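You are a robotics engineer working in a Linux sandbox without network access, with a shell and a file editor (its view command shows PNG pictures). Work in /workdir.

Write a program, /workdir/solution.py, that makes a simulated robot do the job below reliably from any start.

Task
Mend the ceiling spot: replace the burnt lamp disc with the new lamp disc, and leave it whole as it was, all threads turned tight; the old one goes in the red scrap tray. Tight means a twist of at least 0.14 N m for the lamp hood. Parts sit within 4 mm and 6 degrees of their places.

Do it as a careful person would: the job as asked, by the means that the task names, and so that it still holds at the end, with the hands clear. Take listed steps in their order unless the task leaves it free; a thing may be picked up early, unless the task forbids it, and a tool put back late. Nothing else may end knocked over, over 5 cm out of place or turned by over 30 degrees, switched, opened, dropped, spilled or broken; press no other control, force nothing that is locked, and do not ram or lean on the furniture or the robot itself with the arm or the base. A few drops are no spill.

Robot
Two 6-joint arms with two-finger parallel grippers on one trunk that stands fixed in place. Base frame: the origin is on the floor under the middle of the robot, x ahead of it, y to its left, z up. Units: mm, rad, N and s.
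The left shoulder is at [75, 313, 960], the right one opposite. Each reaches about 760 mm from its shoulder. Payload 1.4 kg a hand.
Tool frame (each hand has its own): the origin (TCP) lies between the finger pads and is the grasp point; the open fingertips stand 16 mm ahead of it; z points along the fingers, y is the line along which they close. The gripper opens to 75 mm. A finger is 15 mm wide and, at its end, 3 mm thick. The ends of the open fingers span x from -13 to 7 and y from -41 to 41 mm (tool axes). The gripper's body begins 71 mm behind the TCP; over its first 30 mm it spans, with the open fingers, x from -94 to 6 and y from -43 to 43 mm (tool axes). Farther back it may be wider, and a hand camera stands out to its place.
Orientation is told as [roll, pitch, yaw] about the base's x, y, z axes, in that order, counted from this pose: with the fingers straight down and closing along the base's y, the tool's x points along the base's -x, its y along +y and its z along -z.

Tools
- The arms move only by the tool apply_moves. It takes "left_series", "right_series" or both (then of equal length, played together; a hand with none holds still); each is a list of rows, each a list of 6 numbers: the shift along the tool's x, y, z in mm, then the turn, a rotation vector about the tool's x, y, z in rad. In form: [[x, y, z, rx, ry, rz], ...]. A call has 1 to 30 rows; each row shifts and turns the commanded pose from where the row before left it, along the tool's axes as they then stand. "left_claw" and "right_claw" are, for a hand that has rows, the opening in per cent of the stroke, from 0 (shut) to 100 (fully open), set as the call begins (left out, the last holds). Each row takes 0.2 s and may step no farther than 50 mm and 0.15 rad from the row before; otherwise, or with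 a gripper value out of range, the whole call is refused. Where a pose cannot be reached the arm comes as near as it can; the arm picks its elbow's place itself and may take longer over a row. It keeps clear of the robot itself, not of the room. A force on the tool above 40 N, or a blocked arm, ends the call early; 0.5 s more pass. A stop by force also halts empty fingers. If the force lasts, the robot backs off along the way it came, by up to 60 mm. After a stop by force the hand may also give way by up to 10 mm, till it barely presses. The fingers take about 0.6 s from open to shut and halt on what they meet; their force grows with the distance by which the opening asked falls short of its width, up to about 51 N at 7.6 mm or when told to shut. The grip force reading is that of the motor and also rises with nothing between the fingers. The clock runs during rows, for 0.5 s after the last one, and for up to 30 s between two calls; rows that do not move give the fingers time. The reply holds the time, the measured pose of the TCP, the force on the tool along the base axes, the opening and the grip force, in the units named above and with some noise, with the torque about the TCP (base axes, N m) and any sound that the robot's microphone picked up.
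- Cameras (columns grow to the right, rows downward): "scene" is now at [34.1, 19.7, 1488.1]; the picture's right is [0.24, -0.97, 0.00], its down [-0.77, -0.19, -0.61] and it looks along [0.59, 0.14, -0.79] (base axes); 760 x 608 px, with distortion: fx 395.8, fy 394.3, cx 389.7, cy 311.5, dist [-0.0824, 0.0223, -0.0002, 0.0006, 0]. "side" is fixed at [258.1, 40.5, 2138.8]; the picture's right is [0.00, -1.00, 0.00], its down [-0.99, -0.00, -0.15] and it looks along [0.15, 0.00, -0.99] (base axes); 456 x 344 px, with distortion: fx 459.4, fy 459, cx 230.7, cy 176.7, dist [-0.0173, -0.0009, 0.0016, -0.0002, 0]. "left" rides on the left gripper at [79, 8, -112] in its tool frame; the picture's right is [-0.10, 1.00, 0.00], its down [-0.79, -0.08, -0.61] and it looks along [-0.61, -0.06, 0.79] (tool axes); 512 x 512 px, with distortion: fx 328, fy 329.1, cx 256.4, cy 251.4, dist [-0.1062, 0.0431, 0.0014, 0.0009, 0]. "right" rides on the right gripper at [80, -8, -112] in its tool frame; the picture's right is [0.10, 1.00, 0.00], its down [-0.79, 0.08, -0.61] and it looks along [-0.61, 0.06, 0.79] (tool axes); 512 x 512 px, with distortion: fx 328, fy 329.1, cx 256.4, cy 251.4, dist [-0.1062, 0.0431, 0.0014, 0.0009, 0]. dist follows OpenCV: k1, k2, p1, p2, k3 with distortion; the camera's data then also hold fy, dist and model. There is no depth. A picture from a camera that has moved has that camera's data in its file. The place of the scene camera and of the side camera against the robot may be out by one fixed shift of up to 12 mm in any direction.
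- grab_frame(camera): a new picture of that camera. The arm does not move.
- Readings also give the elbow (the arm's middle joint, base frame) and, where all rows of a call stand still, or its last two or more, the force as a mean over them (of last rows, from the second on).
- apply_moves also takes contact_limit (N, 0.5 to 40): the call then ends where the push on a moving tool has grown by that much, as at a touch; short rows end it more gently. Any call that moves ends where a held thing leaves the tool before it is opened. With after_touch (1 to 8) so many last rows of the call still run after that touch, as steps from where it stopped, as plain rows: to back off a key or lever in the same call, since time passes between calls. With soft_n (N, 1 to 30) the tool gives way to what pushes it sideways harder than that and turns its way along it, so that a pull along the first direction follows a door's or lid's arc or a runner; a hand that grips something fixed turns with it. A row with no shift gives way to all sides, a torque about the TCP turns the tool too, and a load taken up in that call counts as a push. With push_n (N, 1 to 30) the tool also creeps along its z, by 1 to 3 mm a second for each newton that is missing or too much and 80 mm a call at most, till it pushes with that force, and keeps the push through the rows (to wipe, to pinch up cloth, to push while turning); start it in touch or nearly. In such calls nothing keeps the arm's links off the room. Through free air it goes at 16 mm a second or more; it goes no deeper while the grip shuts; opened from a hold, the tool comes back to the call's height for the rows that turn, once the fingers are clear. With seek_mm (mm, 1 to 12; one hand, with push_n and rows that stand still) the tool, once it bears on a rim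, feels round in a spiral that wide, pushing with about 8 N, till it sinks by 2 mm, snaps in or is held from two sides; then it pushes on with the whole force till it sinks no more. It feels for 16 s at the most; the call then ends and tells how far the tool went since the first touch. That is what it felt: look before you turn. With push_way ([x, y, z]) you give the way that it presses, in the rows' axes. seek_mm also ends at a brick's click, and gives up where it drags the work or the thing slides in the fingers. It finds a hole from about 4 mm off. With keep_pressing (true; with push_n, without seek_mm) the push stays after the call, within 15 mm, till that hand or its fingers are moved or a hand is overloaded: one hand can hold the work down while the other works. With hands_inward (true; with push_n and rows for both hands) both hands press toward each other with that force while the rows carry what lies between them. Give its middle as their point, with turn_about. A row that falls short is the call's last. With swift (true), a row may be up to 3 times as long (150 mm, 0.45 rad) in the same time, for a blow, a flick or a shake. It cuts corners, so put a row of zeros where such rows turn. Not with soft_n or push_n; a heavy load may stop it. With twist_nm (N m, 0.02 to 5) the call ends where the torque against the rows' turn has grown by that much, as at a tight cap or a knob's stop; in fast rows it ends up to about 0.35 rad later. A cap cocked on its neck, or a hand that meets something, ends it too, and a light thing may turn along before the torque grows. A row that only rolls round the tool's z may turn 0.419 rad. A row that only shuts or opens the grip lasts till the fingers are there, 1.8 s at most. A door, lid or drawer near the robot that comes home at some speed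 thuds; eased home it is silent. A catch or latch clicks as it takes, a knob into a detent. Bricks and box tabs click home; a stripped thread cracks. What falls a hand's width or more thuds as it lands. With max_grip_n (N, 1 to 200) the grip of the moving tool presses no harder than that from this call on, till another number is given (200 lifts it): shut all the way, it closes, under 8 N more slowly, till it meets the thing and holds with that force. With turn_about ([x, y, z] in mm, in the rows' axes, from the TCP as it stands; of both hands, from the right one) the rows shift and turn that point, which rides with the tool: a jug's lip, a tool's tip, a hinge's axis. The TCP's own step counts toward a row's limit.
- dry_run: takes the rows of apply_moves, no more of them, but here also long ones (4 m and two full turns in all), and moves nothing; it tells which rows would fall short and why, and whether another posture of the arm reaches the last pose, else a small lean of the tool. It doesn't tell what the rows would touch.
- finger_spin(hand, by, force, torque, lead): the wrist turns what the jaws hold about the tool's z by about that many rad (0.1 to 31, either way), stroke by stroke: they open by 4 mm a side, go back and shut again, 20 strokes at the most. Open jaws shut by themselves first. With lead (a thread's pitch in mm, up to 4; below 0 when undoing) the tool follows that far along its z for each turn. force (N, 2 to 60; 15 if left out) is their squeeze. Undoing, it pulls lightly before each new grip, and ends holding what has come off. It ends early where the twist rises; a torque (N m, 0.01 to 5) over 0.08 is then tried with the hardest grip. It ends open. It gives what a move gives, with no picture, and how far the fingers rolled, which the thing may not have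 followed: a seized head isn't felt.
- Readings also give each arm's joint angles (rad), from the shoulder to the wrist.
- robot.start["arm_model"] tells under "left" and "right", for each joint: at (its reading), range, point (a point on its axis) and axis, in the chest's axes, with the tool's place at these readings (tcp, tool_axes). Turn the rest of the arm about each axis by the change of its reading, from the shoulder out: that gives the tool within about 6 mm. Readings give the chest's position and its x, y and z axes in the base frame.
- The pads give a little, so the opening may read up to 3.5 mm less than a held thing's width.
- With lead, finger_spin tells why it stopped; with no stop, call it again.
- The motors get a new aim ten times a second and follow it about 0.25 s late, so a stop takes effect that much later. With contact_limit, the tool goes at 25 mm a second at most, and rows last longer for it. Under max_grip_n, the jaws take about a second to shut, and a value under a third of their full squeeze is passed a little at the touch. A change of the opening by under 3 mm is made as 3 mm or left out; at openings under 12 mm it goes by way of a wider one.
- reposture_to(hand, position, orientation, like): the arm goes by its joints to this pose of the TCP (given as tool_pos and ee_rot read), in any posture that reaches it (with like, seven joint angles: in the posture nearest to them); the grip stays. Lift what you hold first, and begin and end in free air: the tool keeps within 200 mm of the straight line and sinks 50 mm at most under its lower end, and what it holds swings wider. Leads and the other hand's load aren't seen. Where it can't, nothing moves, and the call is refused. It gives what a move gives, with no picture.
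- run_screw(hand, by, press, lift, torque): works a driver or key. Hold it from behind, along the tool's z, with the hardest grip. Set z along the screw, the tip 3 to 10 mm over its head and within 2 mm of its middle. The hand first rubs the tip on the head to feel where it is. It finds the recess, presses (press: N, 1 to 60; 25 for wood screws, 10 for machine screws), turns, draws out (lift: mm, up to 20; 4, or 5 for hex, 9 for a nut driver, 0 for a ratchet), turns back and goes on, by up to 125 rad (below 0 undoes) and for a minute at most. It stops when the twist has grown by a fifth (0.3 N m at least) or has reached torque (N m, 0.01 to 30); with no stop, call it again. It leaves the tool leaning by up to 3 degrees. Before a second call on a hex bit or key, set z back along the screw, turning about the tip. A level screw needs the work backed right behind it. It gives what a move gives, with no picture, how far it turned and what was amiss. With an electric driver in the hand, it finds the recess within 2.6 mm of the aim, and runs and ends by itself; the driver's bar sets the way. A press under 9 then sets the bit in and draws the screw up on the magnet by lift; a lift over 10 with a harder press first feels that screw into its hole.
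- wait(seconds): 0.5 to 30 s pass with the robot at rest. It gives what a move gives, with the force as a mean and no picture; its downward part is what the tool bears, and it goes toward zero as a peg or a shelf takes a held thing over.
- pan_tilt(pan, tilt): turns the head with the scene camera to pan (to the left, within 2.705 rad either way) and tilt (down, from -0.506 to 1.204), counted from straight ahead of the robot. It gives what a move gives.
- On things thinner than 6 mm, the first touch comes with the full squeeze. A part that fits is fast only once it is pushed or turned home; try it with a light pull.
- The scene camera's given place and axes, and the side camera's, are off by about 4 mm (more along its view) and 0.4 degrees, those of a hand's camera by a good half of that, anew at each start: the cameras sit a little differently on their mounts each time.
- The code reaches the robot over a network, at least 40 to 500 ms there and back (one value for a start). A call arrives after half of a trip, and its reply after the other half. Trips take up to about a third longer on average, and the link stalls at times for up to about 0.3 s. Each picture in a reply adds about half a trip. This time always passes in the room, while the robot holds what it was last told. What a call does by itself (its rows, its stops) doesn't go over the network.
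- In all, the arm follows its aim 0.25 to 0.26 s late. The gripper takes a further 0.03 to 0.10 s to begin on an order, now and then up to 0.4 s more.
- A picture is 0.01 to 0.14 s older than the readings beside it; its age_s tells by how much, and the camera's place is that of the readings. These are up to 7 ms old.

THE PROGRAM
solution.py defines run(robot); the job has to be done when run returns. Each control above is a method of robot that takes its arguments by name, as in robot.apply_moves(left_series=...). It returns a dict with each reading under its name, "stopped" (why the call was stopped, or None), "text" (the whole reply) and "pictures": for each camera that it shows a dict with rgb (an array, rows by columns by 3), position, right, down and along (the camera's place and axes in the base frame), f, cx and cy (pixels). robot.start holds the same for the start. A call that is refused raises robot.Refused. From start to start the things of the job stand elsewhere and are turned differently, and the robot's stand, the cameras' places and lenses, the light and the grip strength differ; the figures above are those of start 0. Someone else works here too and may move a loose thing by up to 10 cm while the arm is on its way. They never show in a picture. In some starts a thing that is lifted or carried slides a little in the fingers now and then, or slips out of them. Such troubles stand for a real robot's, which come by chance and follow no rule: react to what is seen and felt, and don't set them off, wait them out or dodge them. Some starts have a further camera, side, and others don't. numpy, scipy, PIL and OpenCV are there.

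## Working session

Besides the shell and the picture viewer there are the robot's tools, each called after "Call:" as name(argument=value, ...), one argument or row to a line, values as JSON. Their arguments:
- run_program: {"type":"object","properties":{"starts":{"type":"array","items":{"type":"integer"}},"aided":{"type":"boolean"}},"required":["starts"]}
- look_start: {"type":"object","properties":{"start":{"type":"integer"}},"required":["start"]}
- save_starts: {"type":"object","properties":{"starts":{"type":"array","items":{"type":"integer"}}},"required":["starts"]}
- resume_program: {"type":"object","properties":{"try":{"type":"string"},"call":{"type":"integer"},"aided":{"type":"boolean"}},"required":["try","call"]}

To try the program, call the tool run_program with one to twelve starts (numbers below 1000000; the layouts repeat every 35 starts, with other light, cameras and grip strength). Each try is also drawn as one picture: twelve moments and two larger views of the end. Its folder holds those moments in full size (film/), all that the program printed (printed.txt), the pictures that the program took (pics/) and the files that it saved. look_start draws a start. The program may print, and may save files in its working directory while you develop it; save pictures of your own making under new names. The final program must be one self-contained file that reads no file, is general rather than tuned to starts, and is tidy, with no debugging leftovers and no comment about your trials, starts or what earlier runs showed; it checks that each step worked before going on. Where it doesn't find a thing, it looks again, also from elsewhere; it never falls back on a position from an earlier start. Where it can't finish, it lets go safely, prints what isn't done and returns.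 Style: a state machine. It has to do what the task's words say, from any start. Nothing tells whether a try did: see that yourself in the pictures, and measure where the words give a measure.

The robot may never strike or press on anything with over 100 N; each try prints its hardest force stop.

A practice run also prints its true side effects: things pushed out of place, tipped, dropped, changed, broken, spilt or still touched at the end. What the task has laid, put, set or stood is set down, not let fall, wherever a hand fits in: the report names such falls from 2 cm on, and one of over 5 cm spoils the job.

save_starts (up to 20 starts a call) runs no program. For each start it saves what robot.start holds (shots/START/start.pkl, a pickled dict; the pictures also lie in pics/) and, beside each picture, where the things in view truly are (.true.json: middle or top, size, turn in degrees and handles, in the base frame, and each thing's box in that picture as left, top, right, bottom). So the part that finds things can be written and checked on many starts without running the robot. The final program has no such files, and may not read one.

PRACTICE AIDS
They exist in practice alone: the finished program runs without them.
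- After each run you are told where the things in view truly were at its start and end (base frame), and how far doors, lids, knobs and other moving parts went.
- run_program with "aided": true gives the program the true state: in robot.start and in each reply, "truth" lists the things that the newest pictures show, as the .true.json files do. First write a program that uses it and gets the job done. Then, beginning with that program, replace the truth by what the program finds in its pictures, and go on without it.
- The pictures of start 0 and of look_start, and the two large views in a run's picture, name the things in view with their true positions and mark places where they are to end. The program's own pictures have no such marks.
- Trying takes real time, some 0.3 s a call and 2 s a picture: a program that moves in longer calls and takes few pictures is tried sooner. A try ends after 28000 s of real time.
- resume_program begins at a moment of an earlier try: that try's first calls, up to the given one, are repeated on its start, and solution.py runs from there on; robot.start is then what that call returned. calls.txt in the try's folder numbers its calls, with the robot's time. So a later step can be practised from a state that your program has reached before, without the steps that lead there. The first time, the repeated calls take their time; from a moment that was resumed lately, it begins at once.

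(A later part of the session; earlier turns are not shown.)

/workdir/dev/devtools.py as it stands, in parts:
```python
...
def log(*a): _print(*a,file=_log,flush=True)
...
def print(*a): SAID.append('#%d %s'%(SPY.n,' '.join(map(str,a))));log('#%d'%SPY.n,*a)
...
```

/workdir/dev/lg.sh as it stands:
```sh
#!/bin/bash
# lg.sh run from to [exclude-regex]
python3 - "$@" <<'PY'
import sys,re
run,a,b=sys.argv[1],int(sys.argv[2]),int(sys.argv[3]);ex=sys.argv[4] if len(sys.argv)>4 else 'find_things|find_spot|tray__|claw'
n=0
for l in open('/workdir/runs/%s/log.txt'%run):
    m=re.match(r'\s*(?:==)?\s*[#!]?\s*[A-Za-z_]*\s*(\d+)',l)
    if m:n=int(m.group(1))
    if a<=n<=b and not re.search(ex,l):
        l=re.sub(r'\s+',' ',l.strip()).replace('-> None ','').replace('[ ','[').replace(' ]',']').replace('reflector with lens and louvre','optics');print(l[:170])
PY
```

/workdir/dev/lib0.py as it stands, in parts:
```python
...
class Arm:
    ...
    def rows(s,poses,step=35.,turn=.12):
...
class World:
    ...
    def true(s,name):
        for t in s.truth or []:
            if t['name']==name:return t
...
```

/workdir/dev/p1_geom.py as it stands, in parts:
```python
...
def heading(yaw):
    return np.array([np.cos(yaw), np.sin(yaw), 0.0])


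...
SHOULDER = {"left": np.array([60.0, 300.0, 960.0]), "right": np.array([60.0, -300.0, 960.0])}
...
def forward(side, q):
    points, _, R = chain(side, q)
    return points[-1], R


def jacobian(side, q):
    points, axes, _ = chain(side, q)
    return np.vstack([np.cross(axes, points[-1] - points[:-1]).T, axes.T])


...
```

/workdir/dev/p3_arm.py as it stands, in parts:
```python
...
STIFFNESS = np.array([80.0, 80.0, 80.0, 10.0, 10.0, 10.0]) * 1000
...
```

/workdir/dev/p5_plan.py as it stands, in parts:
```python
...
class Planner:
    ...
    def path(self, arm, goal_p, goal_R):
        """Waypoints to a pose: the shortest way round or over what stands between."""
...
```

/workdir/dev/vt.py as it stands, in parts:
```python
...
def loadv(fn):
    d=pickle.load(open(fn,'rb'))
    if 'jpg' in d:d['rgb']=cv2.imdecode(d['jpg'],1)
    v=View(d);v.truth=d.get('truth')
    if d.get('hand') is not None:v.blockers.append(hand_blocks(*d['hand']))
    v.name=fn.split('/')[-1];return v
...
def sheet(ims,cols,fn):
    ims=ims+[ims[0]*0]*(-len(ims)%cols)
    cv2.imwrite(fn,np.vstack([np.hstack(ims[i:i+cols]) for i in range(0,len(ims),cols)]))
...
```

View /workdir/start0/pics/000_scene.png

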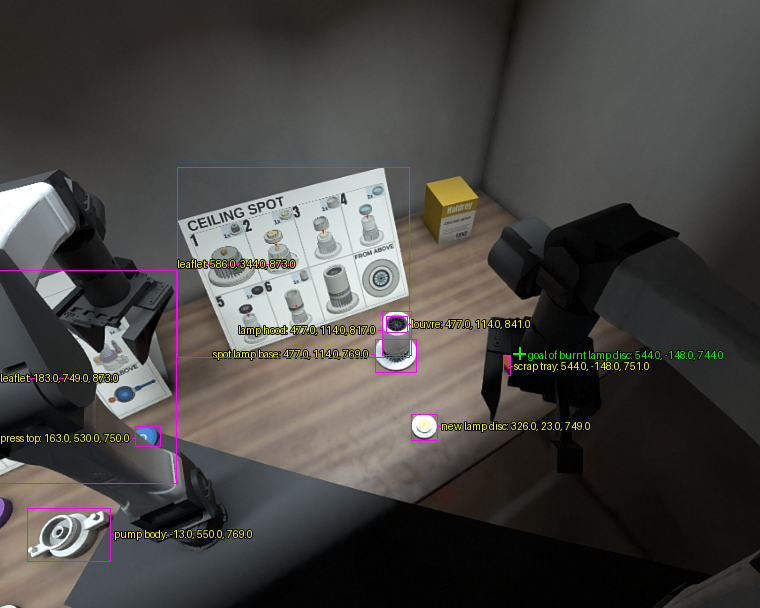

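```bash
cd /workdir; dev/lg.sh 028_start30 196 345 'find_things|find_spot|tray__|claw|find |see_hold' | cut -c1-150
```

```text
T 196 reflector 513 -109 825 y-79 t1 | frosted lens 513 -108 839 y-79 t1 | louvre 513 -108 850 y-79 t1
glide 197 slip_on z65.0 miss r-0.5 t-0.4 z2.4
slip_on 197 (right (0 0)) -> True foot [-0.32 -0.67 65.31] F[-1.4 0. 3.4]
T 200 reflector 514 -110 816 y-79 t0 | frosted lens 514 -110 830 y-79 t0 | louvre 514 -109 841 y-79 t0
measure_top 200 () -> (2.99 67.65 0.03)
#200 Trouble in put_on: the optics sits crooked
== recover 200 t=391
== survey 203 t=396
== take_off 206 t=400
carry 206 (reflector base[516. -105. 806.] None) -> (0.52 right 0.40 0.80 0.57 table[400. -84. 742.])
glide 211 approach z73.3 miss r0.4 t-0.3 z0.1
T 214 frosted lens 514 -110 831 y-79 t0
T 216 reflector 512 -110 822 y-79 t0 | frosted lens 513 -110 837 y-79 t0 | louvre 513 -109 847 y-79 t0
T 219 reflector 394 -87 772 y-93 t1 | frosted lens 395 -87 787 y-93 t1 | louvre 396 -86 797 y-93 t1
glide 221 touch_down z-0.3 miss r-0.4 t0.0 z3.7
touch_down 221 [-0.33 -0.18 1.15] F[-1.8 -0.5 6.1]
== survey 223 t=430
T 226 reflector 395 -89 752 y-93 t0 | frosted lens 395 -89 766 y-93 t0 | louvre 396 -88 777 y-93 t0
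== put_on 226 t=435
carry 226 (reflector table[398. -84. 742.] base[516. -105. 806.]) -> (0.19 right 0.40 0.57 0.80 base[516. -105. 806.])
glide 231 approach z9.4 miss r-1.4 t0.3 z-0.7
T 234 frosted lens 396 -89 767 y-93 t0 | louvre 396 -88 777 y-94 t0
T 237 reflector 512 -108 842 y-79 t0 | frosted lens 513 -108 856 y-79 t0 | louvre 513 -107 867 y-80 t0
T 239 reflector 510 -102 842 y-80 t0 | frosted lens 510 -102 856 y-80 t0 | louvre 511 -101 867 y-80 t0
glide 240 slip_on z85.2 miss r-0.6 t-0.0 z-0.6
T 241 reflector 513 -106 832 y-80 t1 | frosted lens 513 -105 847 y-80 t1 | louvre 514 -105 857 y-81 t1
glide 242 slip_on z77.2 miss r-1.4 t1.3 z-1.1
T 243 reflector 512 -107 823 y-80 t1 | frosted lens 512 -106 838 y-80 t1 | louvre 513 -106 848 y-81 t1
glide 244 slip_on z65.0 miss r0.9 t1.1 z8.3
T 245 reflector 515 -106 822 y-80 t0 | frosted lens 515 -106 837 y-81 t0 | louvre 516 -106 847 y-81 t0
glide 246 slip_on z62.5 miss r0.9 t0.9 z9.6
slip_on 246 (right (0 0)) -> False foot [0.45 1.13 69.96] F[0.2 -0.6 10.5]
T 249 reflector 510 -103 834 y-78 t1 | frosted lens 509 -103 853 y-78 t3 | louvre 509 -104 864 y-73 t3
glide 250 slip_on z84.8 miss r-2.2 t1.1 z-1.9
T 251 reflector 515 -101 825 y-78 t1 | frosted lens 514 -101 844 y-78 t3 | louvre 514 -102 854 y-72 t3
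glide 252 slip_on z76.8 miss r0.3 t1.0 z3.2
T 253 reflector 518 -102 822 y-78 t1 | frosted lens 517 -103 841 y-78 t3 | louvre 517 -104 852 y-72 t3
glide 254 slip_on z64.5 miss r2.4 t1.6 z14.8
T 255 reflector 520 -102 822 y-78 t0 | frosted lens 519 -102 841 y-78 t4 | louvre 518 -103 852 y-72 t4
glide 256 slip_on z62.0 miss r2.2 t1.8 z15.7
slip_on 256 (right (0 0)) -> False foot [1.33 2.45 75.58] F[-2. 0.3 11.6]
T 259 reflector 513 -98 833 y-78 t2 | frosted lens 513 -98 851 y-78 t3 | louvre 512 -99 862 y-72 t3
glide 260 slip_on z84.9 miss r0.2 t-0.2 z-0.2
T 261 reflector 516 -102 826 y-79 t2 | frosted lens 516 -102 845 y-79 t3 | louvre 515 -103 855 y-73 t3
glide 262 slip_on z76.9 miss r1.2 t1.0 z3.2
T 263 reflector 517 -102 822 y-79 t1 | frosted lens 517 -103 841 y-79 t3 | louvre 516 -104 851 y-73 t3
glide 264 slip_on z64.9 miss r1.5 t1.7 z13.4
T 265 reflector 518 -102 822 y-80 t1 | frosted lens 518 -103 841 y-79 t4 | louvre 517 -103 851 y-74 t4
glide 266 slip_on z60.7 miss r2.2 t1.0 z17.0
slip_on 266 (right (-1.20 0)) -> False foot [0.58 1.21 75.51] F[-1.1 -0.5 13.]
T 269 base 513 -109 769 y-78 t0 | reflector 514 -99 833 y-78 t1 | frosted lens 514 -99 852 y-78 t3 | louvre 513 -100 862 y-72 t3
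glide 270 slip_on z84.9 miss r-1.3 t0.7 z-1.2
T 271 reflector 518 -100 826 y-79 t1 | frosted lens 517 -101 844 y-78 t3 | louvre 517 -101 855 y-73 t3
glide 272 slip_on z76.6 miss r1.2 t2.1 z3.6
T 273 reflector 519 -101 822 y-79 t1 | frosted lens 518 -101 841 y-78 t3 | louvre 517 -102 851 y-73 t3
glide 274 slip_on z64.7 miss r1.9 t2.6 z13.0
T 275 new disc 514 -110 801 y-175 t0 | reflector 520 -100 822 y-79 t0 | frosted lens 520 -101 841 y-78 t4 | louvre 519 -102 851 y-73 t4
glide 276 slip_on z60.6 miss r2.8 t2.7 z16.9
slip_on 276 (right (1.20 0)) -> False foot [2.64 3.93 75.29] F[-0.8 0.1 14.4]
T 279 reflector 515 -98 835 y-78 t2 | frosted lens 515 -99 854 y-78 t3 | louvre 514 -100 864 y-72 t3
glide 280 slip_on z84.7 miss r-0.5 t-0.8 z-1.9
T 281 reflector 517 -101 825 y-79 t2 | frosted lens 517 -101 843 y-78 t3 | louvre 516 -102 854 y-73 t3
glide 282 slip_on z77.1 miss r0.7 t1.0 z2.9
T 283 reflector 518 -101 822 y-79 t2 | frosted lens 517 -101 841 y-78 t3 | louvre 517 -102 851 y-73 t3
glide 284 slip_on z64.7 miss r1.9 t1.9 z14.2
T 285 reflector 519 -101 822 y-79 t1 | frosted lens 518 -101 841 y-78 t4 | louvre 517 -102 851 y-73 t4
glide 286 slip_on z61.7 miss r1.3 t1.4 z15.7
slip_on 286 (right (0 1.20)) -> False foot [0.22 2.79 75.2] F[-1.2 0. 12.7]
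T 289 base 514 -109 769 y-78 t0 | reflector 515 -98 834 y-79 t2 | frosted lens 515 -98 853 y-78 t3 | louvre 514 -99 863 y-73 t3
glide 290 slip_on z84.9 miss r-0.5 t-0.4 z-1.7
T 291 reflector 518 -103 825 y-79 t2 | frosted lens 518 -103 843 y-79 t3 | louvre 517 -104 854 y-73 t3
glide 292 slip_on z77.1 miss r0.2 t1.4 z2.2
T 293 reflector 518 -104 822 y-79 t2 | frosted lens 518 -104 841 y-79 t3 | louvre 517 -105 851 y-73 t3
glide 294 slip_on z64.7 miss r3.2 t1.6 z14.2
T 295 reflector 521 -103 822 y-79 t1 | frosted lens 521 -104 841 y-79 t4 | louvre 520 -105 851 y-74 t4
glide 296 slip_on z62.1 miss r3.2 t1.6 z14.7
slip_on 296 (right (0 -1.20)) -> False foot [2.76 1.46 74.68] F[-1. -0.9 10.9]
T 299 reflector 514 -99 835 y-78 t4 | frosted lens 514 -99 854 y-78 t2 | louvre 513 -99 864 y-72 t2
glide 300 slip_on z85.4 miss r-3.2 t-0.3 z-2.9
T 301 reflector 512 -104 825 y-79 t5 | frosted lens 513 -104 843 y-79 t1 | louvre 512 -104 854 y-73 t1
glide 302 slip_on z77.3 miss r0.7 t0.8 z2.0
T 303 reflector 517 -104 822 y-79 t4 | frosted lens 517 -103 840 y-79 t1 | louvre 516 -104 851 y-73 t1
glide 304 slip_on z64.6 miss r1.2 t1.1 z12.7
T 305 frosted lens 517 -104 840 y-79 t2 | louvre 516 -104 851 y-73 t2
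glide 306 slip_on z60.5 miss r4.6 t2.1 z14.9
slip_on 306 (right (-2.40 0)) -> False foot [1.34 2.68 73.24] F[-0.6 0.4 10.7]
T 309 new disc 514 -110 801 y-176 t0 | reflector 511 -101 838 y-78 t5 | frosted lens 512 -100 856 y-78 t0 | louvre 511 -101 867 y-72 t0
glide 310 slip_on z85.2 miss r-2.2 t0.6 z-2.3
T 311 reflector 515 -103 827 y-78 t5 | frosted lens 516 -103 846 y-79 t1 | louvre 516 -104 856 y-73 t1
glide 312 slip_on z76.8 miss r-3.3 t0.9 z2.7
T 313 reflector 517 -104 822 y-79 t5 | frosted lens 518 -103 841 y-79 t1 | louvre 517 -104 851 y-73 t1
glide 314 slip_on z64.3 miss r-1.1 t0.4 z14.0
T 315 reflector 519 -104 822 y-79 t5 | frosted lens 520 -104 840 y-79 t1 | louvre 520 -104 851 y-73 t1
glide 316 slip_on z62.1 miss r-0.5 t0.3 z16.5
slip_on 316 (right (2.40 0)) -> False foot [1.64 0.95 76.38] F[-0.8 0.3 10.7]
#317 Trouble in put_on: the optics does not go on
== recover 317 t=560
== survey 319 t=565
T 322 new disc 515 -110 801 y-176 t0 | reflector 270 -302 988 y-124 t3 | frosted lens 270 -302 1007 y-124 t3 | louvre 268 -302 1017 y-118 t3
== put_aside 322 t=570
T 324 reflector 401 -84 763 y-92 t4 | frosted lens 400 -85 786 y-89 t3 | louvre 399 -85 797 y-97 t3
glide 326 touch_down z-0.3 miss r4.9 t-0.1 z12.7
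glide 327 touch_down z-3.8 miss r5.0 t-0.1 z16.0
touch_down 327 TROUBLE something is in the way of the optics
#327 Trouble in put_aside: something is in the way of the optics
== recover 327 t=582
== survey 329 t=589
T 332 reflector 269 -303 984 y-124 t1 | frosted lens 268 -303 1007 y-122 t2 | louvre 267 -303 1018 y-130 t2
== put_aside 332 t=594
T 334 reflector 400 -88 763 y-121 t4 | frosted lens 400 -88 788 y-120 t2 | louvre 399 -88 799 y-125 t2
glide 336 touch_down z-0.3 miss r1.4 t0.5 z13.7
glide 337 touch_down z-3.8 miss r1.5 t0.5 z17.1
touch_down 337 TROUBLE something is in the way of the optics
#337 Trouble in put_aside: something is in the way of the optics
== recover 337 t=606
== survey 339 t=612
T 342 reflector 270 -303 978 y-124 t1 | frosted lens 270 -304 1004 y-129 t7 | louvre 269 -304 1015 y-129 t7
== put_aside 342 t=617
T 344 reflector 397 -87 760 y-63 t1 | frosted lens 397 -87 786 y-68 t7 | louvre 397 -88 797 y-68 t7
```

```bash
cd /workdir; cat dev/vt.py; ls runs | tail -8; cat runs/028_start4/calls.txt | sed -n 1,5p | cut -c1-300
```

```text
# offline vision tools (exec after the parts)
import pickle,glob
np.set_printoptions(precision=2,suppress=True,linewidth=170)
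def loadv(fn):
    d=pickle.load(open(fn,'rb'))
    if 'jpg' in d:d['rgb']=cv2.imdecode(d['jpg'],1)
    v=View(d);v.truth=d.get('truth')
    if d.get('hand') is not None:v.blockers.append(hand_blocks(*d['hand']))
    v.name=fn.split('/')[-1];return v
def draw(v,bodies,zoom=3,size=None,gamma=.6,flip=True,text='',out=520):
    P=np.vstack([v.outline(b)[1] for b in bodies]);c=(P.min(0)+P.max(0))/2
    size=size or int(max(np.ptp(P,axis=0).max()*1.25,60));zoom=out/size
    M=np.array([[zoom,0,out/2-zoom*c[0]],[0,zoom,out/2-zoom*c[1]]])
    im=(255*(v.rgb/255.)**gamma).astype('uint8')[...,::-1]
    im=cv2.warpAffine(np.ascontiguousarray(im),M,(out,out),flags=cv2.INTER_CUBIC)
    for b,col in zip(bodies,[(0,255,0),(255,0,255),(0,200,255),(255,200,0)]*5):
        for p in v.outline(b)[1]:
            q=M@np.r_[p,1];cv2.circle(im,(int(q[0]*16),int(q[1]*16)),20,col,-1,cv2.LINE_AA,4)
    if flip:im=np.ascontiguousarray(im[::-1,::-1])
    cv2.putText(im,getattr(v,'name','')+' '+' '.join('%.2f'%b.quality for b in bodies)+' '+text,(4,16),0,.5,(0,255,255),1);return im
def sheet(ims,cols,fn):
    ims=ims+[ims[0]*0]*(-len(ims)%cols)
    cv2.imwrite(fn,np.vstack([np.hstack(ims[i:i+cols]) for i in range(0,len(ims),cols)]))
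def geo(items,shape,fixed=(),W=1.5,spread=(5,5,.03),rounds=4):
    """items: [view, body]; adjusts radius and height of the rims, radius of the walls"""
    for _ in range(rounds):
        nr=len(shape.rims);n=2*nr+len(shape.walls);A=np.eye(n)/1.0**2;B=np.zeros(n);cnt=np.zeros(n);good=np.zeros(n)
        for it in items:
            v,b=it[:2];pr=it[2] if len(it)>2 else b;b=v.refine(Body(shape,b.foot,b.axis),pr,spread,(2,1.5,1.5));it[1]=b
            P,px,N,C,K=v.outline(b);s=v.sees(px);P,px,N,C,K=P[s],px[s],N[s],C[s],K[s].astype(int)
            way,w,g=v.offsets(P,px,N,C,W);w0=w*(abs(way)<.9);w=w/(1+(way/.7)**2)**2
            X=P-b.foot;radial=unit(X-np.outer(X@b.axis,b.axis));G=np.zeros((len(P),n));i=np.arange(len(P));r=K<nr
            G[i[r],2*K[r]]=(g*radial).sum(1)[r];G[i[r],2*K[r]+1]=(g@b.axis)[r];G[i[~r],K[~r]+nr]=(g*radial).sum(1)[~r]
            col=np.where(r,2*K,K+nr);np.add.at(cnt,col,1);np.add.at(good,col,w0)
            J=np.c_[g,np.cross(X,g)];tie=np.diag(np.array(spread,float)[[0,0,1,2,2,2]]**-2)
            I=np.linalg.inv(J.T@(J*w[:,None])+tie);GW=G.T*w;GJ=GW@J
            A+=GW@G-GJ@I@GJ.T;B+=GW@way-GJ@I@(J.T@(w*way))
        for f in fixed:A[f,f]+=1e6
        d=np.linalg.solve(A,B)
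        shape=Shape([(round(r+d[2*k],2),round(h+d[2*k+1],2),c,s) for k,(r,h,c,s) in enumerate(shape.rims)],[(round(r+d[2*nr+k],2),a,b) for k,(r,a,b) in enumerate(shape.walls)],shape.solids)
    for k,r in enumerate(shape.rims):print('  rim',[float(x) for x in r[:2]],r[2:],'n',cnt[2*k],'good %.2f'%(good[2*k]/max(cnt[2*k],1)))
    for k,r in enumerate(shape.walls):print('  wall',[float(x) for x in r],'n',cnt[2*nr+k],'good %.2f'%(good[2*nr+k]/max(cnt[2*nr+k],1)))
    return shape
def scatter(x,y,c=None,xl=None,yl=None,size=(560,170),xt=(),yt=(),title=''):
    im=np.full((size[1],size[0],3),255,np.uint8);xl=xl or (min(x),max(x));yl=yl or (min(y),max(y))
    X=lambda v:int((v-xl[0])/(xl[1]-xl[0])*(size[0]-40)+30);Y=lambda v:int(size[1]-14-(v-yl[0])/(yl[1]-yl[0])*(size[1]-20))
    for v,l in xt:cv2.line(im,(X(v),0),(X(v),size[1]),(215,215,215));cv2.putText(im,str(l),(X(v)-8,size[1]-2),0,.35,(0,0,0))
    for v in yt:cv2.line(im,(0,Y(v)),(size[0],Y(v)),(215,215,215));cv2.putText(im,str(v),(0,Y(v)),0,.35,(0,0,0))
    for k,(a,b) in enumerate(zip(x,y)):
        col=(0,0,0) if c is None else tuple(int(v) for v in cv2.applyColorMap(np.uint8([[255*min(1,c[k])]]),cv2.COLORMAP_JET)[0,0])
        cv2.circle(im,(X(a),Y(b)),2,col,-1)
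    cv2.putText(im,title,(40,12),0,.45,(0,0,0));return im
026_start0
027_start0
028_start0
028_start2
028_start3
028_start30
028_start4
028_start7
1 2.5 s apply_moves
2 5.2 s apply_moves
3 6.8 s pan_tilt
4 7.2 s grab_frame
5 13.4 s apply_moves
```

```bash
cd /workdir; grep -n "thud" runs/028_start4/log.txt | head; ls runs/028_start4/pics | wc -l; ls runs/028_start4/pics | tail -40 | grep png | tr '\n' ' '; grep -n "^==" runs/028_start4/log.txt | tr '\n' ' ' | cut -c1-1500
```

```text
112:  ! 118 apply_moves ['heard: thud']
197:  ! 167 apply_moves ['heard: thud', 'stopped in row 10 (left hand): the held thing left the tool; the commanded pose is now the measured one']
184
252_left.png 254_left.png 257_left.png 260_left.png 263_left.png 265_left.png 269_left.png 271_left.png 273_left.png 275_left.png 279_left.png 283_scene.png 285_left.png 291_scene.png 298_scene.png 305_scene.png 312_scene.png 314_left.png 320_scene.png 322_left.png 1:== survey 0 t=0 6:== learn_arm 4 t=7 19:== survey 22 t=46 23:== unscrew 25 t=52 69:== survey 83 t=215 74:== take_off 86 t=221 93:== survey 103 t=254 99:== take_off 106 t=259 117:== recover 119 t=284 118:== survey 121 t=291 124:== put_aside 124 t=296 129:== recover 126 t=302 130:== survey 128 t=309 136:== put_aside 131 t=315 141:== recover 133 t=322 142:== survey 135 t=328 148:== put_aside 138 t=334 153:== recover 140 t=340 154:== survey 142 t=346 160:== put_aside 145 t=351 165:== recover 147 t=358 166:== survey 149 t=365 172:== put_aside 152 t=371 177:== recover 154 t=377 178:== survey 156 t=384 184:== put_aside 159 t=390 189:== recover 161 t=395 190:== survey 163 t=402 196:== put_aside 166 t=406 199:== recover 167 t=411 201:== survey 169 t=414 208:== take_off 172 t=419 237:== survey 209 t=487 243:== put_on 212 t=493 277:== survey 242 t=542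 282:== put_on 245 t=548 286:== recover 247 t=554 288:== survey 250 t=560 293:== put_on 253 t=565 297:== recover 254 t=570 299:== survey 257 t=576 304:== put_on 260 t=580 308:== recover 261 t=585 310:== survey 264 t=591 315:== put_on 267 t=596 319:== recover 268 t=601 321:== survey 271 t=606 326:== put_on 274 t=611 330:== recover 276 t=617 332:== survey 279 t=624 338:== put_on 282 t=628 342:== give_up 284 t=634 343:== recover 284 t=634 345:== put_aside 287 t=641 
```

```bash
cd /workdir; ls; ls dev/old; ls shots | wc -l; python3 - <<'E'
import json
d=json.load(open('shots/0/pics/000_scene.true.json')) if __import__('os').path.exists('shots/0/pics/000_scene.true.json') else None
print(json.dumps(d)[:2500])
E
```

```text
__pycache__
dev
kin_probe.py
pics
runs
shots
solution.py
start0
summ.py
summ.txt
summ2.py
c3
devtools.py
p1_geom.py
p2_vision.py
p2b_hand.py
p2b_tmp.py
p2c_parts.py
p2c_tmp.py
p3_arm.py
vt.py
35
{"time_s": 0.0, "things": [{"name": "spot lamp base", "centre": [477.0, 114.0, 769.0], "size": [90.0, 90.0, 58.0], "yaw": 31.0, "tilt": 0, "foot_top_z": [740.0, 798.0], "box": [375, 339, 416, 372]}, {"name": "new lamp disc", "centre": [326.0, 23.0, 749.0], "size": [47.0, 47.0, 18.0], "yaw": 172.0, "tilt": 0, "foot_top_z": [740.0, 758.0], "box": [411, 414, 437, 440]}, {"name": "frosted lens", "centre": [477.0, 114.0, 830.0], "size": [47.0, 47.0, 17.0], "yaw": 31.0, "tilt": 0, "foot_top_z": [822.0, 839.0]}, {"name": "louvre", "centre": [477.0, 114.0, 841.0], "size": [47.0, 47.0, 16.0], "yaw": 31.0, "tilt": 0, "foot_top_z": [833.0, 849.0], "box": [386, 316, 407, 332]}, {"name": "lamp hood", "centre": [477.0, 114.0, 817.0], "size": [58.0, 58.0, 73.0], "yaw": 31.0, "tilt": 0, "foot_top_z": [780.0, 853.0], "box": [382, 311, 411, 355]}, {"name": "red scrap tray", "top":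 [544.0, -148.0, 744.0], "size": [110.0, 80.0], "yaw": -45.0}, {"name": "press top", "centre": [163.0, 530.0, 750.0], "size": [52.0, 52.0, 20.0], "yaw": -45.0, "tilt": 0, "foot_top_z": [740.0, 760.0], "box": [135, 426, 160, 446]}, {"name": "riser pipe", "centre": [110.0, 470.0, 770.0], "size": [19.0, 19.0, 60.0], "yaw": -45.0, "tilt": 0, "foot_top_z": [740.0, 800.0]}, {"name": "leaflet", "centre": [183.0, 749.0, 873.0], "size": [420.0, 193.0, 265.0], "yaw": -45.0, "tilt": 0, "foot_top_z": [740.0, 1005.0], "box": [-6, 270, 176, 483]}, {"name": "pump body", "centre": [-13.0, 550.0, 769.0], "size": [115.0, 68.0, 58.0], "yaw": -45.0, "tilt": 0, "foot_top_z": [740.0, 798.0], "box": [27, 508, 110, 561]}, {"name": "scrap tray", "centre": [544.0, -148.0, 751.0], "size": [120.0, 90.0, 22.0], "yaw": -45.0, "tilt": 0, "foot_top_z": [740.0, 762.0], "box": [503, 355, 510, 375]}, {"name": "leaflet", "centre": [586.0, 344.0, 873.0], "size": [420.0, 193.0, 265.0], "yaw": -52.0, "tilt": 0, "foot_top_z": [740.0, 1005.0], "box": [177, 167, 409, 357]}]}
```

```bash
cd /workdir; dev/lg.sh 028_start4 106 126 'find_things|find_spot|tray__|claw'; cat > /tmp/m.py <<'E'
import cv2,sys,numpy as np
out=sys.argv[1];cols=int(sys.argv[2]);ims=[]
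for f in sys.argv[3:]:
    im=cv2.imread(f)
    im=(255*(im/255.)**.7).astype('uint8')
    if 'scene' not in f: im=im[::-1,::-1]
    im=cv2.resize(im,(512,512)) if im.shape[0]!=512 else im
    im=np.ascontiguousarray(im);cv2.putText(im,f.split('/')[-1],(4,16),0,.5,(0,255,255),1);ims.append(im)
ims+=[ims[0]*0]*(-len(ims)%cols)
cv2.imwrite(out,np.vstack([np.hstack(ims[i:i+cols]) for i in range(0,len(ims),cols)]))
E
ls runs/028_start4/pics | grep png | sed -n 38,56p | tr '\n' ' '
```

```text
T 106 hood 496 167 776 y60 t0
== take_off 106 t=259
carry 106 (reflector base[461. 39. 806.] None) -> (0.63 left 0.26 -0.58 -0.07 table[412. 276. 742.])
find 108 see_base r22 B[461.2 40. 741.4] ax[-0.5 0.4] q0.69 d [0.6 0.7 -0.4]
find 110 see_base r8 B[460.3 39.1 743.1] ax[-0.5 0.5] q0.69 d [-0.9 -0.8 1.4]
glide 111 approach z72.8 miss r0.3 t1.4 z0.0
find 112 see_base r8 B[460.3 39.1 743.3] ax[-0.5 0.5] q0.71 d [-0. -0.1 1.6]
T 114 reflector 452 39 816 y-67 t0 | frosted lens 453 38 831 y-67 t0 | louvre 453 38 841 y-67 t0
find 114 see_base r5 B[460.5 39.4 742.6] ax[-0.1 0.4] q0.73 d [0.2 0.4 0.9]
T 116 reflector 452 39 823 y-67 t1 | frosted lens 452 38 838 y-67 t1 | louvre 453 38 848 y-67 t1
find 116 see_hold r10 B[459.4 41.5 815.8] ax[0.7 -0.6] q0.84 d [-1.1 1.9 1.5]
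see_hold 116 -> [4.47 0.2 19.24] [-26.03 -0.05 -96.55] gap 45.6
find 116 pick r8 B[461.3 38.9 743.1] ax[-0.4 0.9] q0.82 d [0.8 -0.5 -2.7]
! 118 apply_moves ['heard: thud']
T 119 new disc 378 173 749 y131 t0 | reflector 425 162 752 y-50 t0 | frosted lens 408 216 748 y-53 t0 | louvre 406 275 771 y-37 t0
find 119 see_hold r10 B[416.8 276.2 767.1] ax[-2.9 5.] q0.40 d [6.2 -1.2 2.5]
see_hold 119 TROUBLE the optics is not in the fingers as it should be
#119 Trouble in take_off: the optics is not in the fingers as it should be
== recover 119 t=284
== survey 121 t=291
T 124 louvre 247 391 987 y-8 t1
== put_aside 124 t=296
T 126 louvre 346 93 770 y-69 t1
find 126 see_hold r10 B[360.3 92.3 764.9] ax[1.2 1.7] q0.38 d [8.6 -4.2 0.]
see_hold 126 TROUBLE the optics is not in the fingers as it should be
#126 Trouble in put_aside: the optics is not in the fingers as it should be
== recover 126 t=302
143_left.png 145_left.png 148_left.png 154_scene.png 156_left.png 162_scene.png 164_left.png 170_scene.png 172_left.png 177_scene.png 179_left.png 185_scene.png 187_left.png 192_scene.png 194_left.png 199_scene.png 205_scene.png 207_right.png 209_right.png 
```

```bash
cd /workdir; ls runs/028_start4/v1[0-7]*.pkl | tr '\n' ' '; cat > dev/t27.py <<'E'
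import sys
ims=[]
for f in sys.argv[2:]:
    v=loadv('/workdir/runs/'+f+'.pkl');im=(255*(v.rgb/255.)**.65).astype('uint8')[::-1,::-1,::-1].copy();cv2.putText(im,f,(4,16),0,.5,(0,255,255),1);ims.append(im)
sheet(ims,int(sys.argv[1]),'/tmp/s.png')
E
cat dev/off.sh; cd dev; ./off.sh t27.py 3 028_start4/v114 028_start4/v116 028_start4/v119 028_start4/v126 028_start30/v249 028_start30/v334
```

```text
runs/028_start4/v108.pkl runs/028_start4/v110.pkl runs/028_start4/v112.pkl runs/028_start4/v114.pkl runs/028_start4/v116.pkl runs/028_start4/v119.pkl runs/028_start4/v126.pkl runs/028_start4/v133.pkl runs/028_start4/v140.pkl runs/028_start4/v147.pkl runs/028_start4/v154.pkl runs/028_start4/v161.pkl runs/028_start4/v174.pkl runs/028_start4/v176.pkl runs/028_start4/v178.pkl #!/bin/bash
cd /workdir/dev; cat p1_geom.py p2_vision.py p2b_hand.py p2c_parts.py p3_arm.py p4_room.py p5_plan.py p6_job.py vt.py $1 > /tmp/off_$$.py; shift; python3 /tmp/off_$$.py "$@"; rm /tmp/off_$$.py
```

View /tmp/s.png

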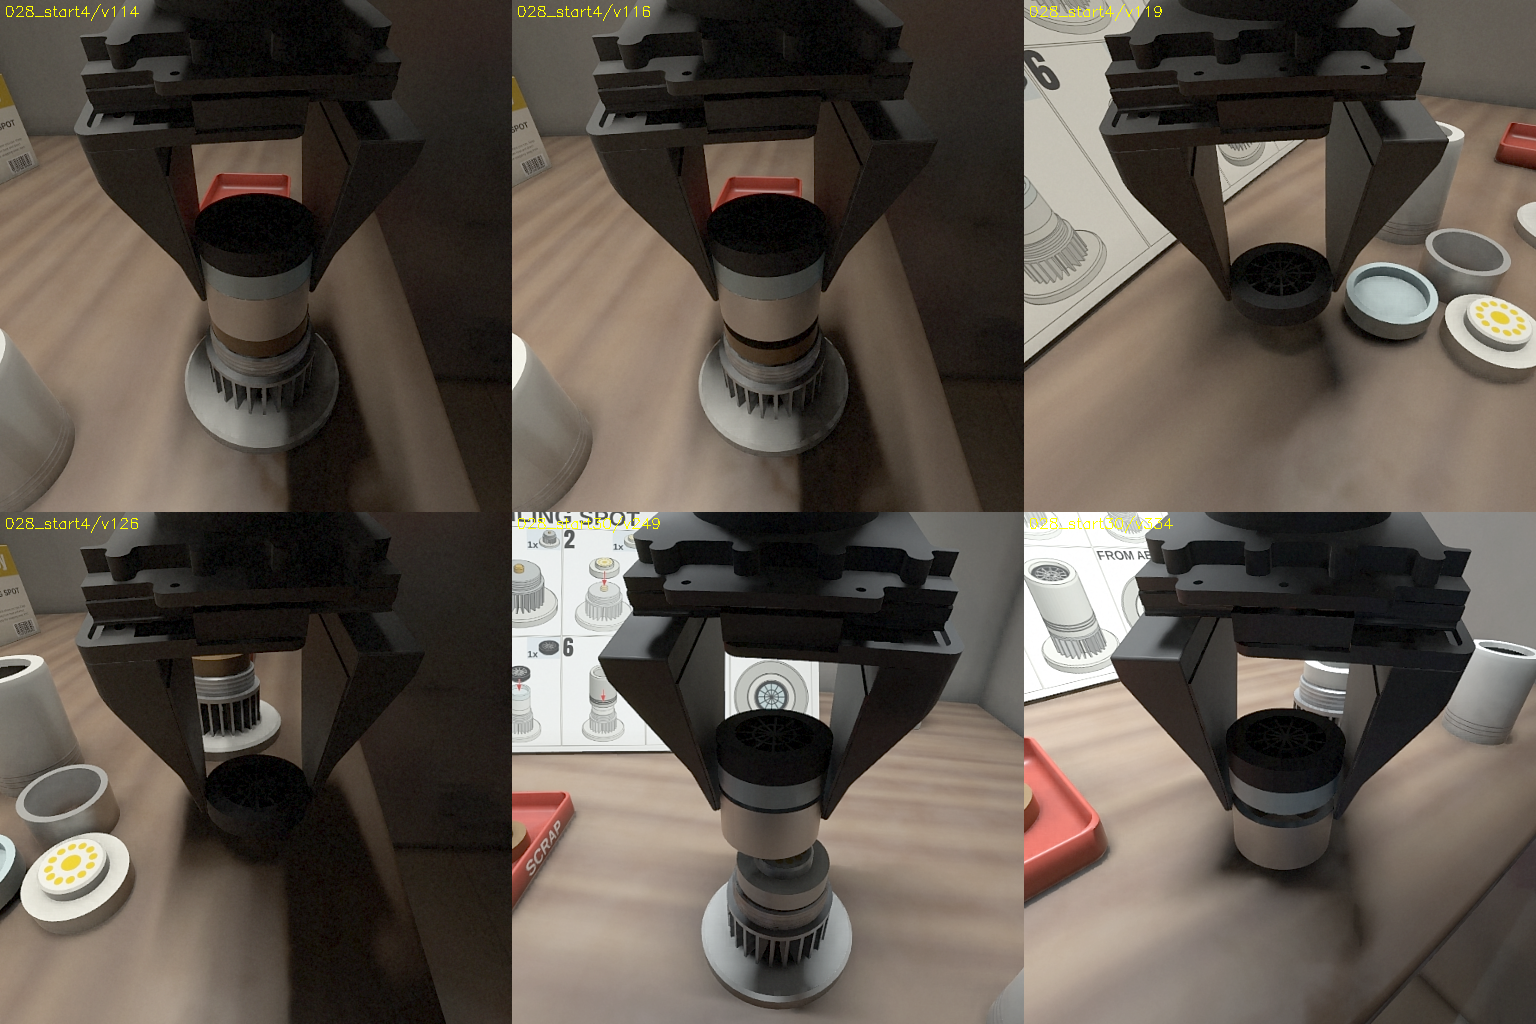

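```bash
cd /workdir; ls runs/025_start3 | grep -v pkl; grep -il "dropped" -r runs/025_start3 runs/028_start4 --include=*.txt --include=*.json | head; python3 - <<'E'
import re,glob
for f in sorted(glob.glob('runs/028*/log.txt')):
    part=None;rows={}
    for l in open(f):
        m=re.match(r'\s*carry \d+ \((\w+)',l)
        if m:part=m.group(1)
        m=re.match(r'\s*glide \d+\s+-> None slip_on z([\d.]+) miss r(\S+) t(\S+) z(\S+)',l)
        if m:rows.setdefault(part,[]).append('%s:%s,%s,%s'%(m.group(1)[:-2],*m.groups()[1:]))
    for p,r in rows.items():print(f[9:16],p[:4],' '.join(r[:7]))
E
```

```text
calls.txt
film
film.png
log.txt
pics
printed.txt
solution.py
start0/ new 75:-2.2,1.0,-0.5 66:-0.8,-0.6,-0.4 54:0.6,-0.1,1.7
start0/ refl 86:-0.4,0.2,0.3 78:-0.9,0.4,-0.4 66:-0.7,0.3,2.4
start0/ hood 126:-1.3,1.0,-1.5 117:-0.3,-0.4,-3.0 100:-1.0,-0.3,0.3 80:-1.3,0.4,-2.6 61:-1.6,0.5,-2.7 47:-0.5,-0.1,2.1
start2/ new 75:-1.5,0.2,-1.9 67:-2.9,0.2,-1.9 55:0.5,0.1,1.1
start2/ refl 87:-0.7,0.1,-3.3 79:-1.0,0.7,-1.2 66:-0.7,-0.8,2.3
start2/ hood 126:-3.9,0.3,-4.2 119:-3.7,0.3,-4.5 100:-1.8,-0.4,-5.5 80:-5.4,0.0,-4.2 126:-1.2,-0.1,0.2 119:1.2,-0.2,5.5 101:-2.5,0.3,-7.9
start3/ new 76:-0.3,0.7,1.7 68:1.1,0.7,1.5 56:0.1,-0.1,1.6
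start3/ refl 88:0.3,-0.6,0.4 80:0.7,0.4,1.2 68:-1.4,1.6,10.2 65:-1.4,1.9,12.8 88:0.8,1.1,0.9 80:0.5,1.0,0.6 68:0.8,1.9,10.7
start3/ hood 127:-5.8,0.5,-9.0 118:-2.2,1.6,-2.6 102:-1.6,1.1,-3.1 81:-1.3,0.4,-2.1 62:-0.9,0.6,-1.4 49:-0.6,0.6,2.6
start30 new 73:-3.2,-1.5,-3.6 64:-3.8,0.4,-3.0 52:2.0,-0.3,1.3
start30 refl 85:-1.3,-1.8,-2.2 77:-1.2,0.3,-1.4 65:-0.5,-0.4,2.4 85:-0.6,-0.0,-0.6 77:-1.4,1.3,-1.1 65:0.9,1.1,8.3 62:0.9,0.9,9.6
start30 hood 123:-3.1,-1.5,-3.3 115:-1.8,0.5,-2.1 99:-1.6,0.1,-2.2 78:-1.5,-0.5,-2.4 59:-1.5,-0.4,-2.6 45:-0.1,-1.0,6.3 42:0.6,0.9,1.8
start4/ new 73:-0.8,0.3,1.0 65:-0.2,0.6,0.3 53:0.9,-0.1,1.5
start7/ new 74:0.8,-0.3,1.8 66:1.1,-0.3,3.1 54:0.8,0.3,2.0
start7/ refl 87:0.1,0.8,1.7 78:-0.5,0.5,2.0 66:0.4,0.7,1.8
start7/ hood 126:-3.0,1.1,-3.6 118:-2.5,0.4,-0.1 101:-2.1,0.0,-1.6 80:-1.0,0.3,4.7 78:-1.6,0.0,-2.3 61:-1.8,0.1,-0.2 47:-0.2,-0.5,1.7
```

```bash
cd /workdir/dev; cat > t28.py <<'E'
import re,sys
data=[]
for f in sorted(glob.glob('/workdir/runs/02[678]*/sends.pkl')):
    S=pickle.load(open(f,'rb'));held={};part=None;cur=None
    ev=[]
    for l in open(f.replace('sends.pkl','log.txt')):
        m=re.match(r'\s*carry \d+ \((\w+)',l)
        if m:part=m.group(1)
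        if l.startswith('== '):part=None
        m=re.match(r'\s*claw (\d+) \(([\d.]+)',l)
        if m:ev.append((int(m.group(1)),part if float(m.group(2))==0 else None))
    for s in S:
        s['held']=([p for n,p in ev if n<s['n']] or [None])[-1]
    data.append(S)
# payload
for name in (None,'new','burnt','reflector','hood'):
    X=[];Y=[]
    for S in data:
        for s in S:
            if s['held']==name and not s['stop'] and not s['load'].any() and s['by'][1]=='glide' and s['by'][2] in('slip_on','approach') and forward(s['side'],s['m1'])[0][2]>(905 if name=='hood' else 0) and (s['by'][2]=='approach' or abs(s['F'][2])<30):
                res=s['aims'][-1]-s['m1']-s['way']*s['band'];ran=np.abs(s['m1']-s['m0'])>.008
                X+=list((jacobian(s['side'],s['m1'])[2]/STIFFNESS)[ran]);Y+=list(res[ran])
    X,Y=np.array(X),np.array(Y);print(name,len(X),'w %.2f'%(X@Y/(X@X)))
# trim
for g in (0,.4,.6,.8,1):
  for keep in (0,.3,.6):
    E=[]
    for S in data:
        trim={k:np.zeros(6) for k in SHOULDER};way={k:np.zeros(6) for k in SHOULDER}
        for i,s in enumerate(S):
            k=s['side']
            if s['by'][0]=='claw':continue
            J=jacobian(k,s['m1']);w=.7 if s['held']=='hood' else 0
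            res=s['aims'][-1]-s['m1']-s['way']*s['band']-s['load']-w*J[2]/STIFFNESS;ran=np.abs(s['m1']-s['m0'])>.004
            t=np.where(s['way']==way[k],trim[k],0);way[k]=s['way']
            free=s['by'][1]=='glide' and (s['by'][2]=='approach' or s['by'][2]=='slip_on' and (S[i-1]['by'][1]=='move' or S[i-2]['by'][1]=='move'))
            if free:
                e=J@((res-t)*ran);b=s['m1'][0];E.append([e[:3]@heading(b),e[:3]@heading(b+np.pi/2),e[2],np.linalg.norm(e[3:5])*100,S[i-1]['by'][1]=='glide'])
                t=np.where(ran,t+g*(res-t),t)
            elif s['by'][1]=='move':t=np.where(ran,keep*res,t)
            trim[k]=t
    E=np.array(E);a=E[:,4]>0;print(g,keep,'first',np.sqrt((E[~a,:4]**2).mean(0)),(~a).sum(),'later',np.sqrt((E[a,:4]**2).mean(0)),a.sum())
E
./off.sh t28.py
```

```text
None 0 w nan
new 0 w nan
burnt 0 w nan
reflector 0 w nan
hood 0 w nan/tmp/off_4938.py:1595: RuntimeWarning: invalid value encountered in scalar divide
  X,Y=np.array(X),np.array(Y);print(name,len(X),'w %.2f'%(X@Y/(X@X)))
Traceback (most recent call last):
  File "/tmp/off_4938.py", line 1614, in <module>
    E=np.array(E);a=E[:,4]>0;print(g,keep,'first',np.sqrt((E[~a,:4]**2).mean(0)),(~a).sum(),'later',np.sqrt((E[a,:4]**2).mean(0)),a.sum())
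                    ~^^^^^
IndexError: too many indices for array: array is 1-dimensional, but 2 were indexed
```

```bash
cd /workdir/dev; python3 - <<'E'
import pickle,collections
S=pickle.load(open('/workdir/runs/028_start0/sends.pkl','rb'))
print(collections.Counter(tuple(s['by']) for s in S).most_common(30))
E
```

```text
[(('follow', 'turn_hood', 'g', 'tighten'), 21), (('follow', 'move', 'travel', 'calibrate'), 15), (('follow', 'glide', 'g', 'slip_on'), 12), (('follow', 'move', 'park', 'survey'), 11), (('follow', 'glide', 'g', 'approach'), 11), (('follow', 'turn_hood', 'g', 'unscrew'), 9), (('follow', 'move', 'pick', 'carry'), 9), (('follow', 'move', 'travel', 'approach'), 8), (('follow', 'swing_to', 'grip_hood', 'unscrew'), 8), (('claw', 'g', 'grip_hood', 'unscrew'), 8), (('follow', 'release_hood', 'unscrew', 'g'), 8), (('claw', 'g', 'release_hood', 'unscrew'), 8), (('follow', 'swing_to', 'grip_hood', 'tighten'), 8), (('claw', 'g', 'grip_hood', 'tighten'), 8), (('follow', 'release_hood', 'tighten', 'g'), 8), (('claw', 'g', 'release_hood', 'tighten'), 8), (('follow', 'move', 'approach', 'pick'), 6), (('claw', 'g', 'pick', 'carry'), 6), (('follow', 'move', 'rise', 'let_go'), 6), (('follow', 'glide', 'g', 'touch_down'), 4), (('follow', 'move', 'rise', 'approach'), 3), (('follow', 'move', 'travel', 'mount'), 3), (('follow', 'move', 'slip_on', 'g'), 3), (('claw', 'g', 'let_go', 'mount'), 3), (('follow', 'move', 'approach', 'reach_hood'), 2), (('follow', 'move', 'rise', 'withdraw'), 2), (('follow', 'move', 'travel', 'set_down'), 2), (('follow', 'move', 'set_down', 'carry'), 2), (('claw', 'g', 'let_go', 'set_down'), 2), (('follow', 'firm_press', 'tighten', 'g'), 2)]
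```

```bash
cd /workdir/dev; sed -i "s/s\['by'\]\[2\]/s['by'][3]/g" t28.py; ./off.sh t28.py
```

```text
None 180 w 0.11
new 50 w -0.33
burnt 0 w nan
reflector 164 w 0.25
hood 31 w 0.56
0 0 first [1.42 0.63 1.62 0.53] 97 later [1.17 0.49 1.77 0.45] 36
0 0.3 first [1.34 0.63 1.5  0.51] 97 later [1.16 0.49 1.71 0.43] 36
0 0.6 first [1.31 0.63 1.48 0.52] 97 later [1.18 0.49 1.73 0.43] 36
0.4 0 first [1.42 0.63 1.62 0.53] 97 later [0.89 0.43 1.57 0.39] 36
0.4 0.3 first [1.34 0.63 1.5  0.51] 97 later [0.88 0.43 1.54 0.38] 36
0.4 0.6 first [1.31 0.63 1.48 0.52] 97 later [0.89 0.43 1.54 0.38] 36
0.6 0 first [1.42 0.63 1.62 0.53] 97 later [0.92 0.44 1.62 0.43] 36
0.6 0.3 first [1.34 0.63 1.5  0.51] 97 later [0.91 0.44 1.6  0.42] 36
0.6 0.6 first [1.31 0.63 1.48 0.52] 97 later [0.92 0.44 1.6  0.42] 36
0.8 0 first [1.42 0.63 1.62 0.53] 97 later [1.06 0.48 1.76 0.5 ] 36
0.8 0.3 first [1.34 0.63 1.5  0.51] 97 later [1.06 0.48 1.75 0.5 ] 36
0.8 0.6 first [1.31 0.63 1.48 0.52] 97 later [1.06 0.48 1.75 0.5 ] 36
1 0 first [1.42 0.63 1.62 0.53] 97 later [1.27 0.54 1.98 0.6 ] 36
1 0.3 first [1.34 0.63 1.5  0.51] 97 later [1.27 0.54 1.98 0.59] 36
1 0.6 first [1.31 0.63 1.48 0.52] 97 later [1.28 0.54 1.98 0.59] 36/tmp/off_4975.py:1595: RuntimeWarning: invalid value encountered in scalar divide
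  X,Y=np.array(X),np.array(Y);print(name,len(X),'w %.2f'%(X@Y/(X@X)))
```

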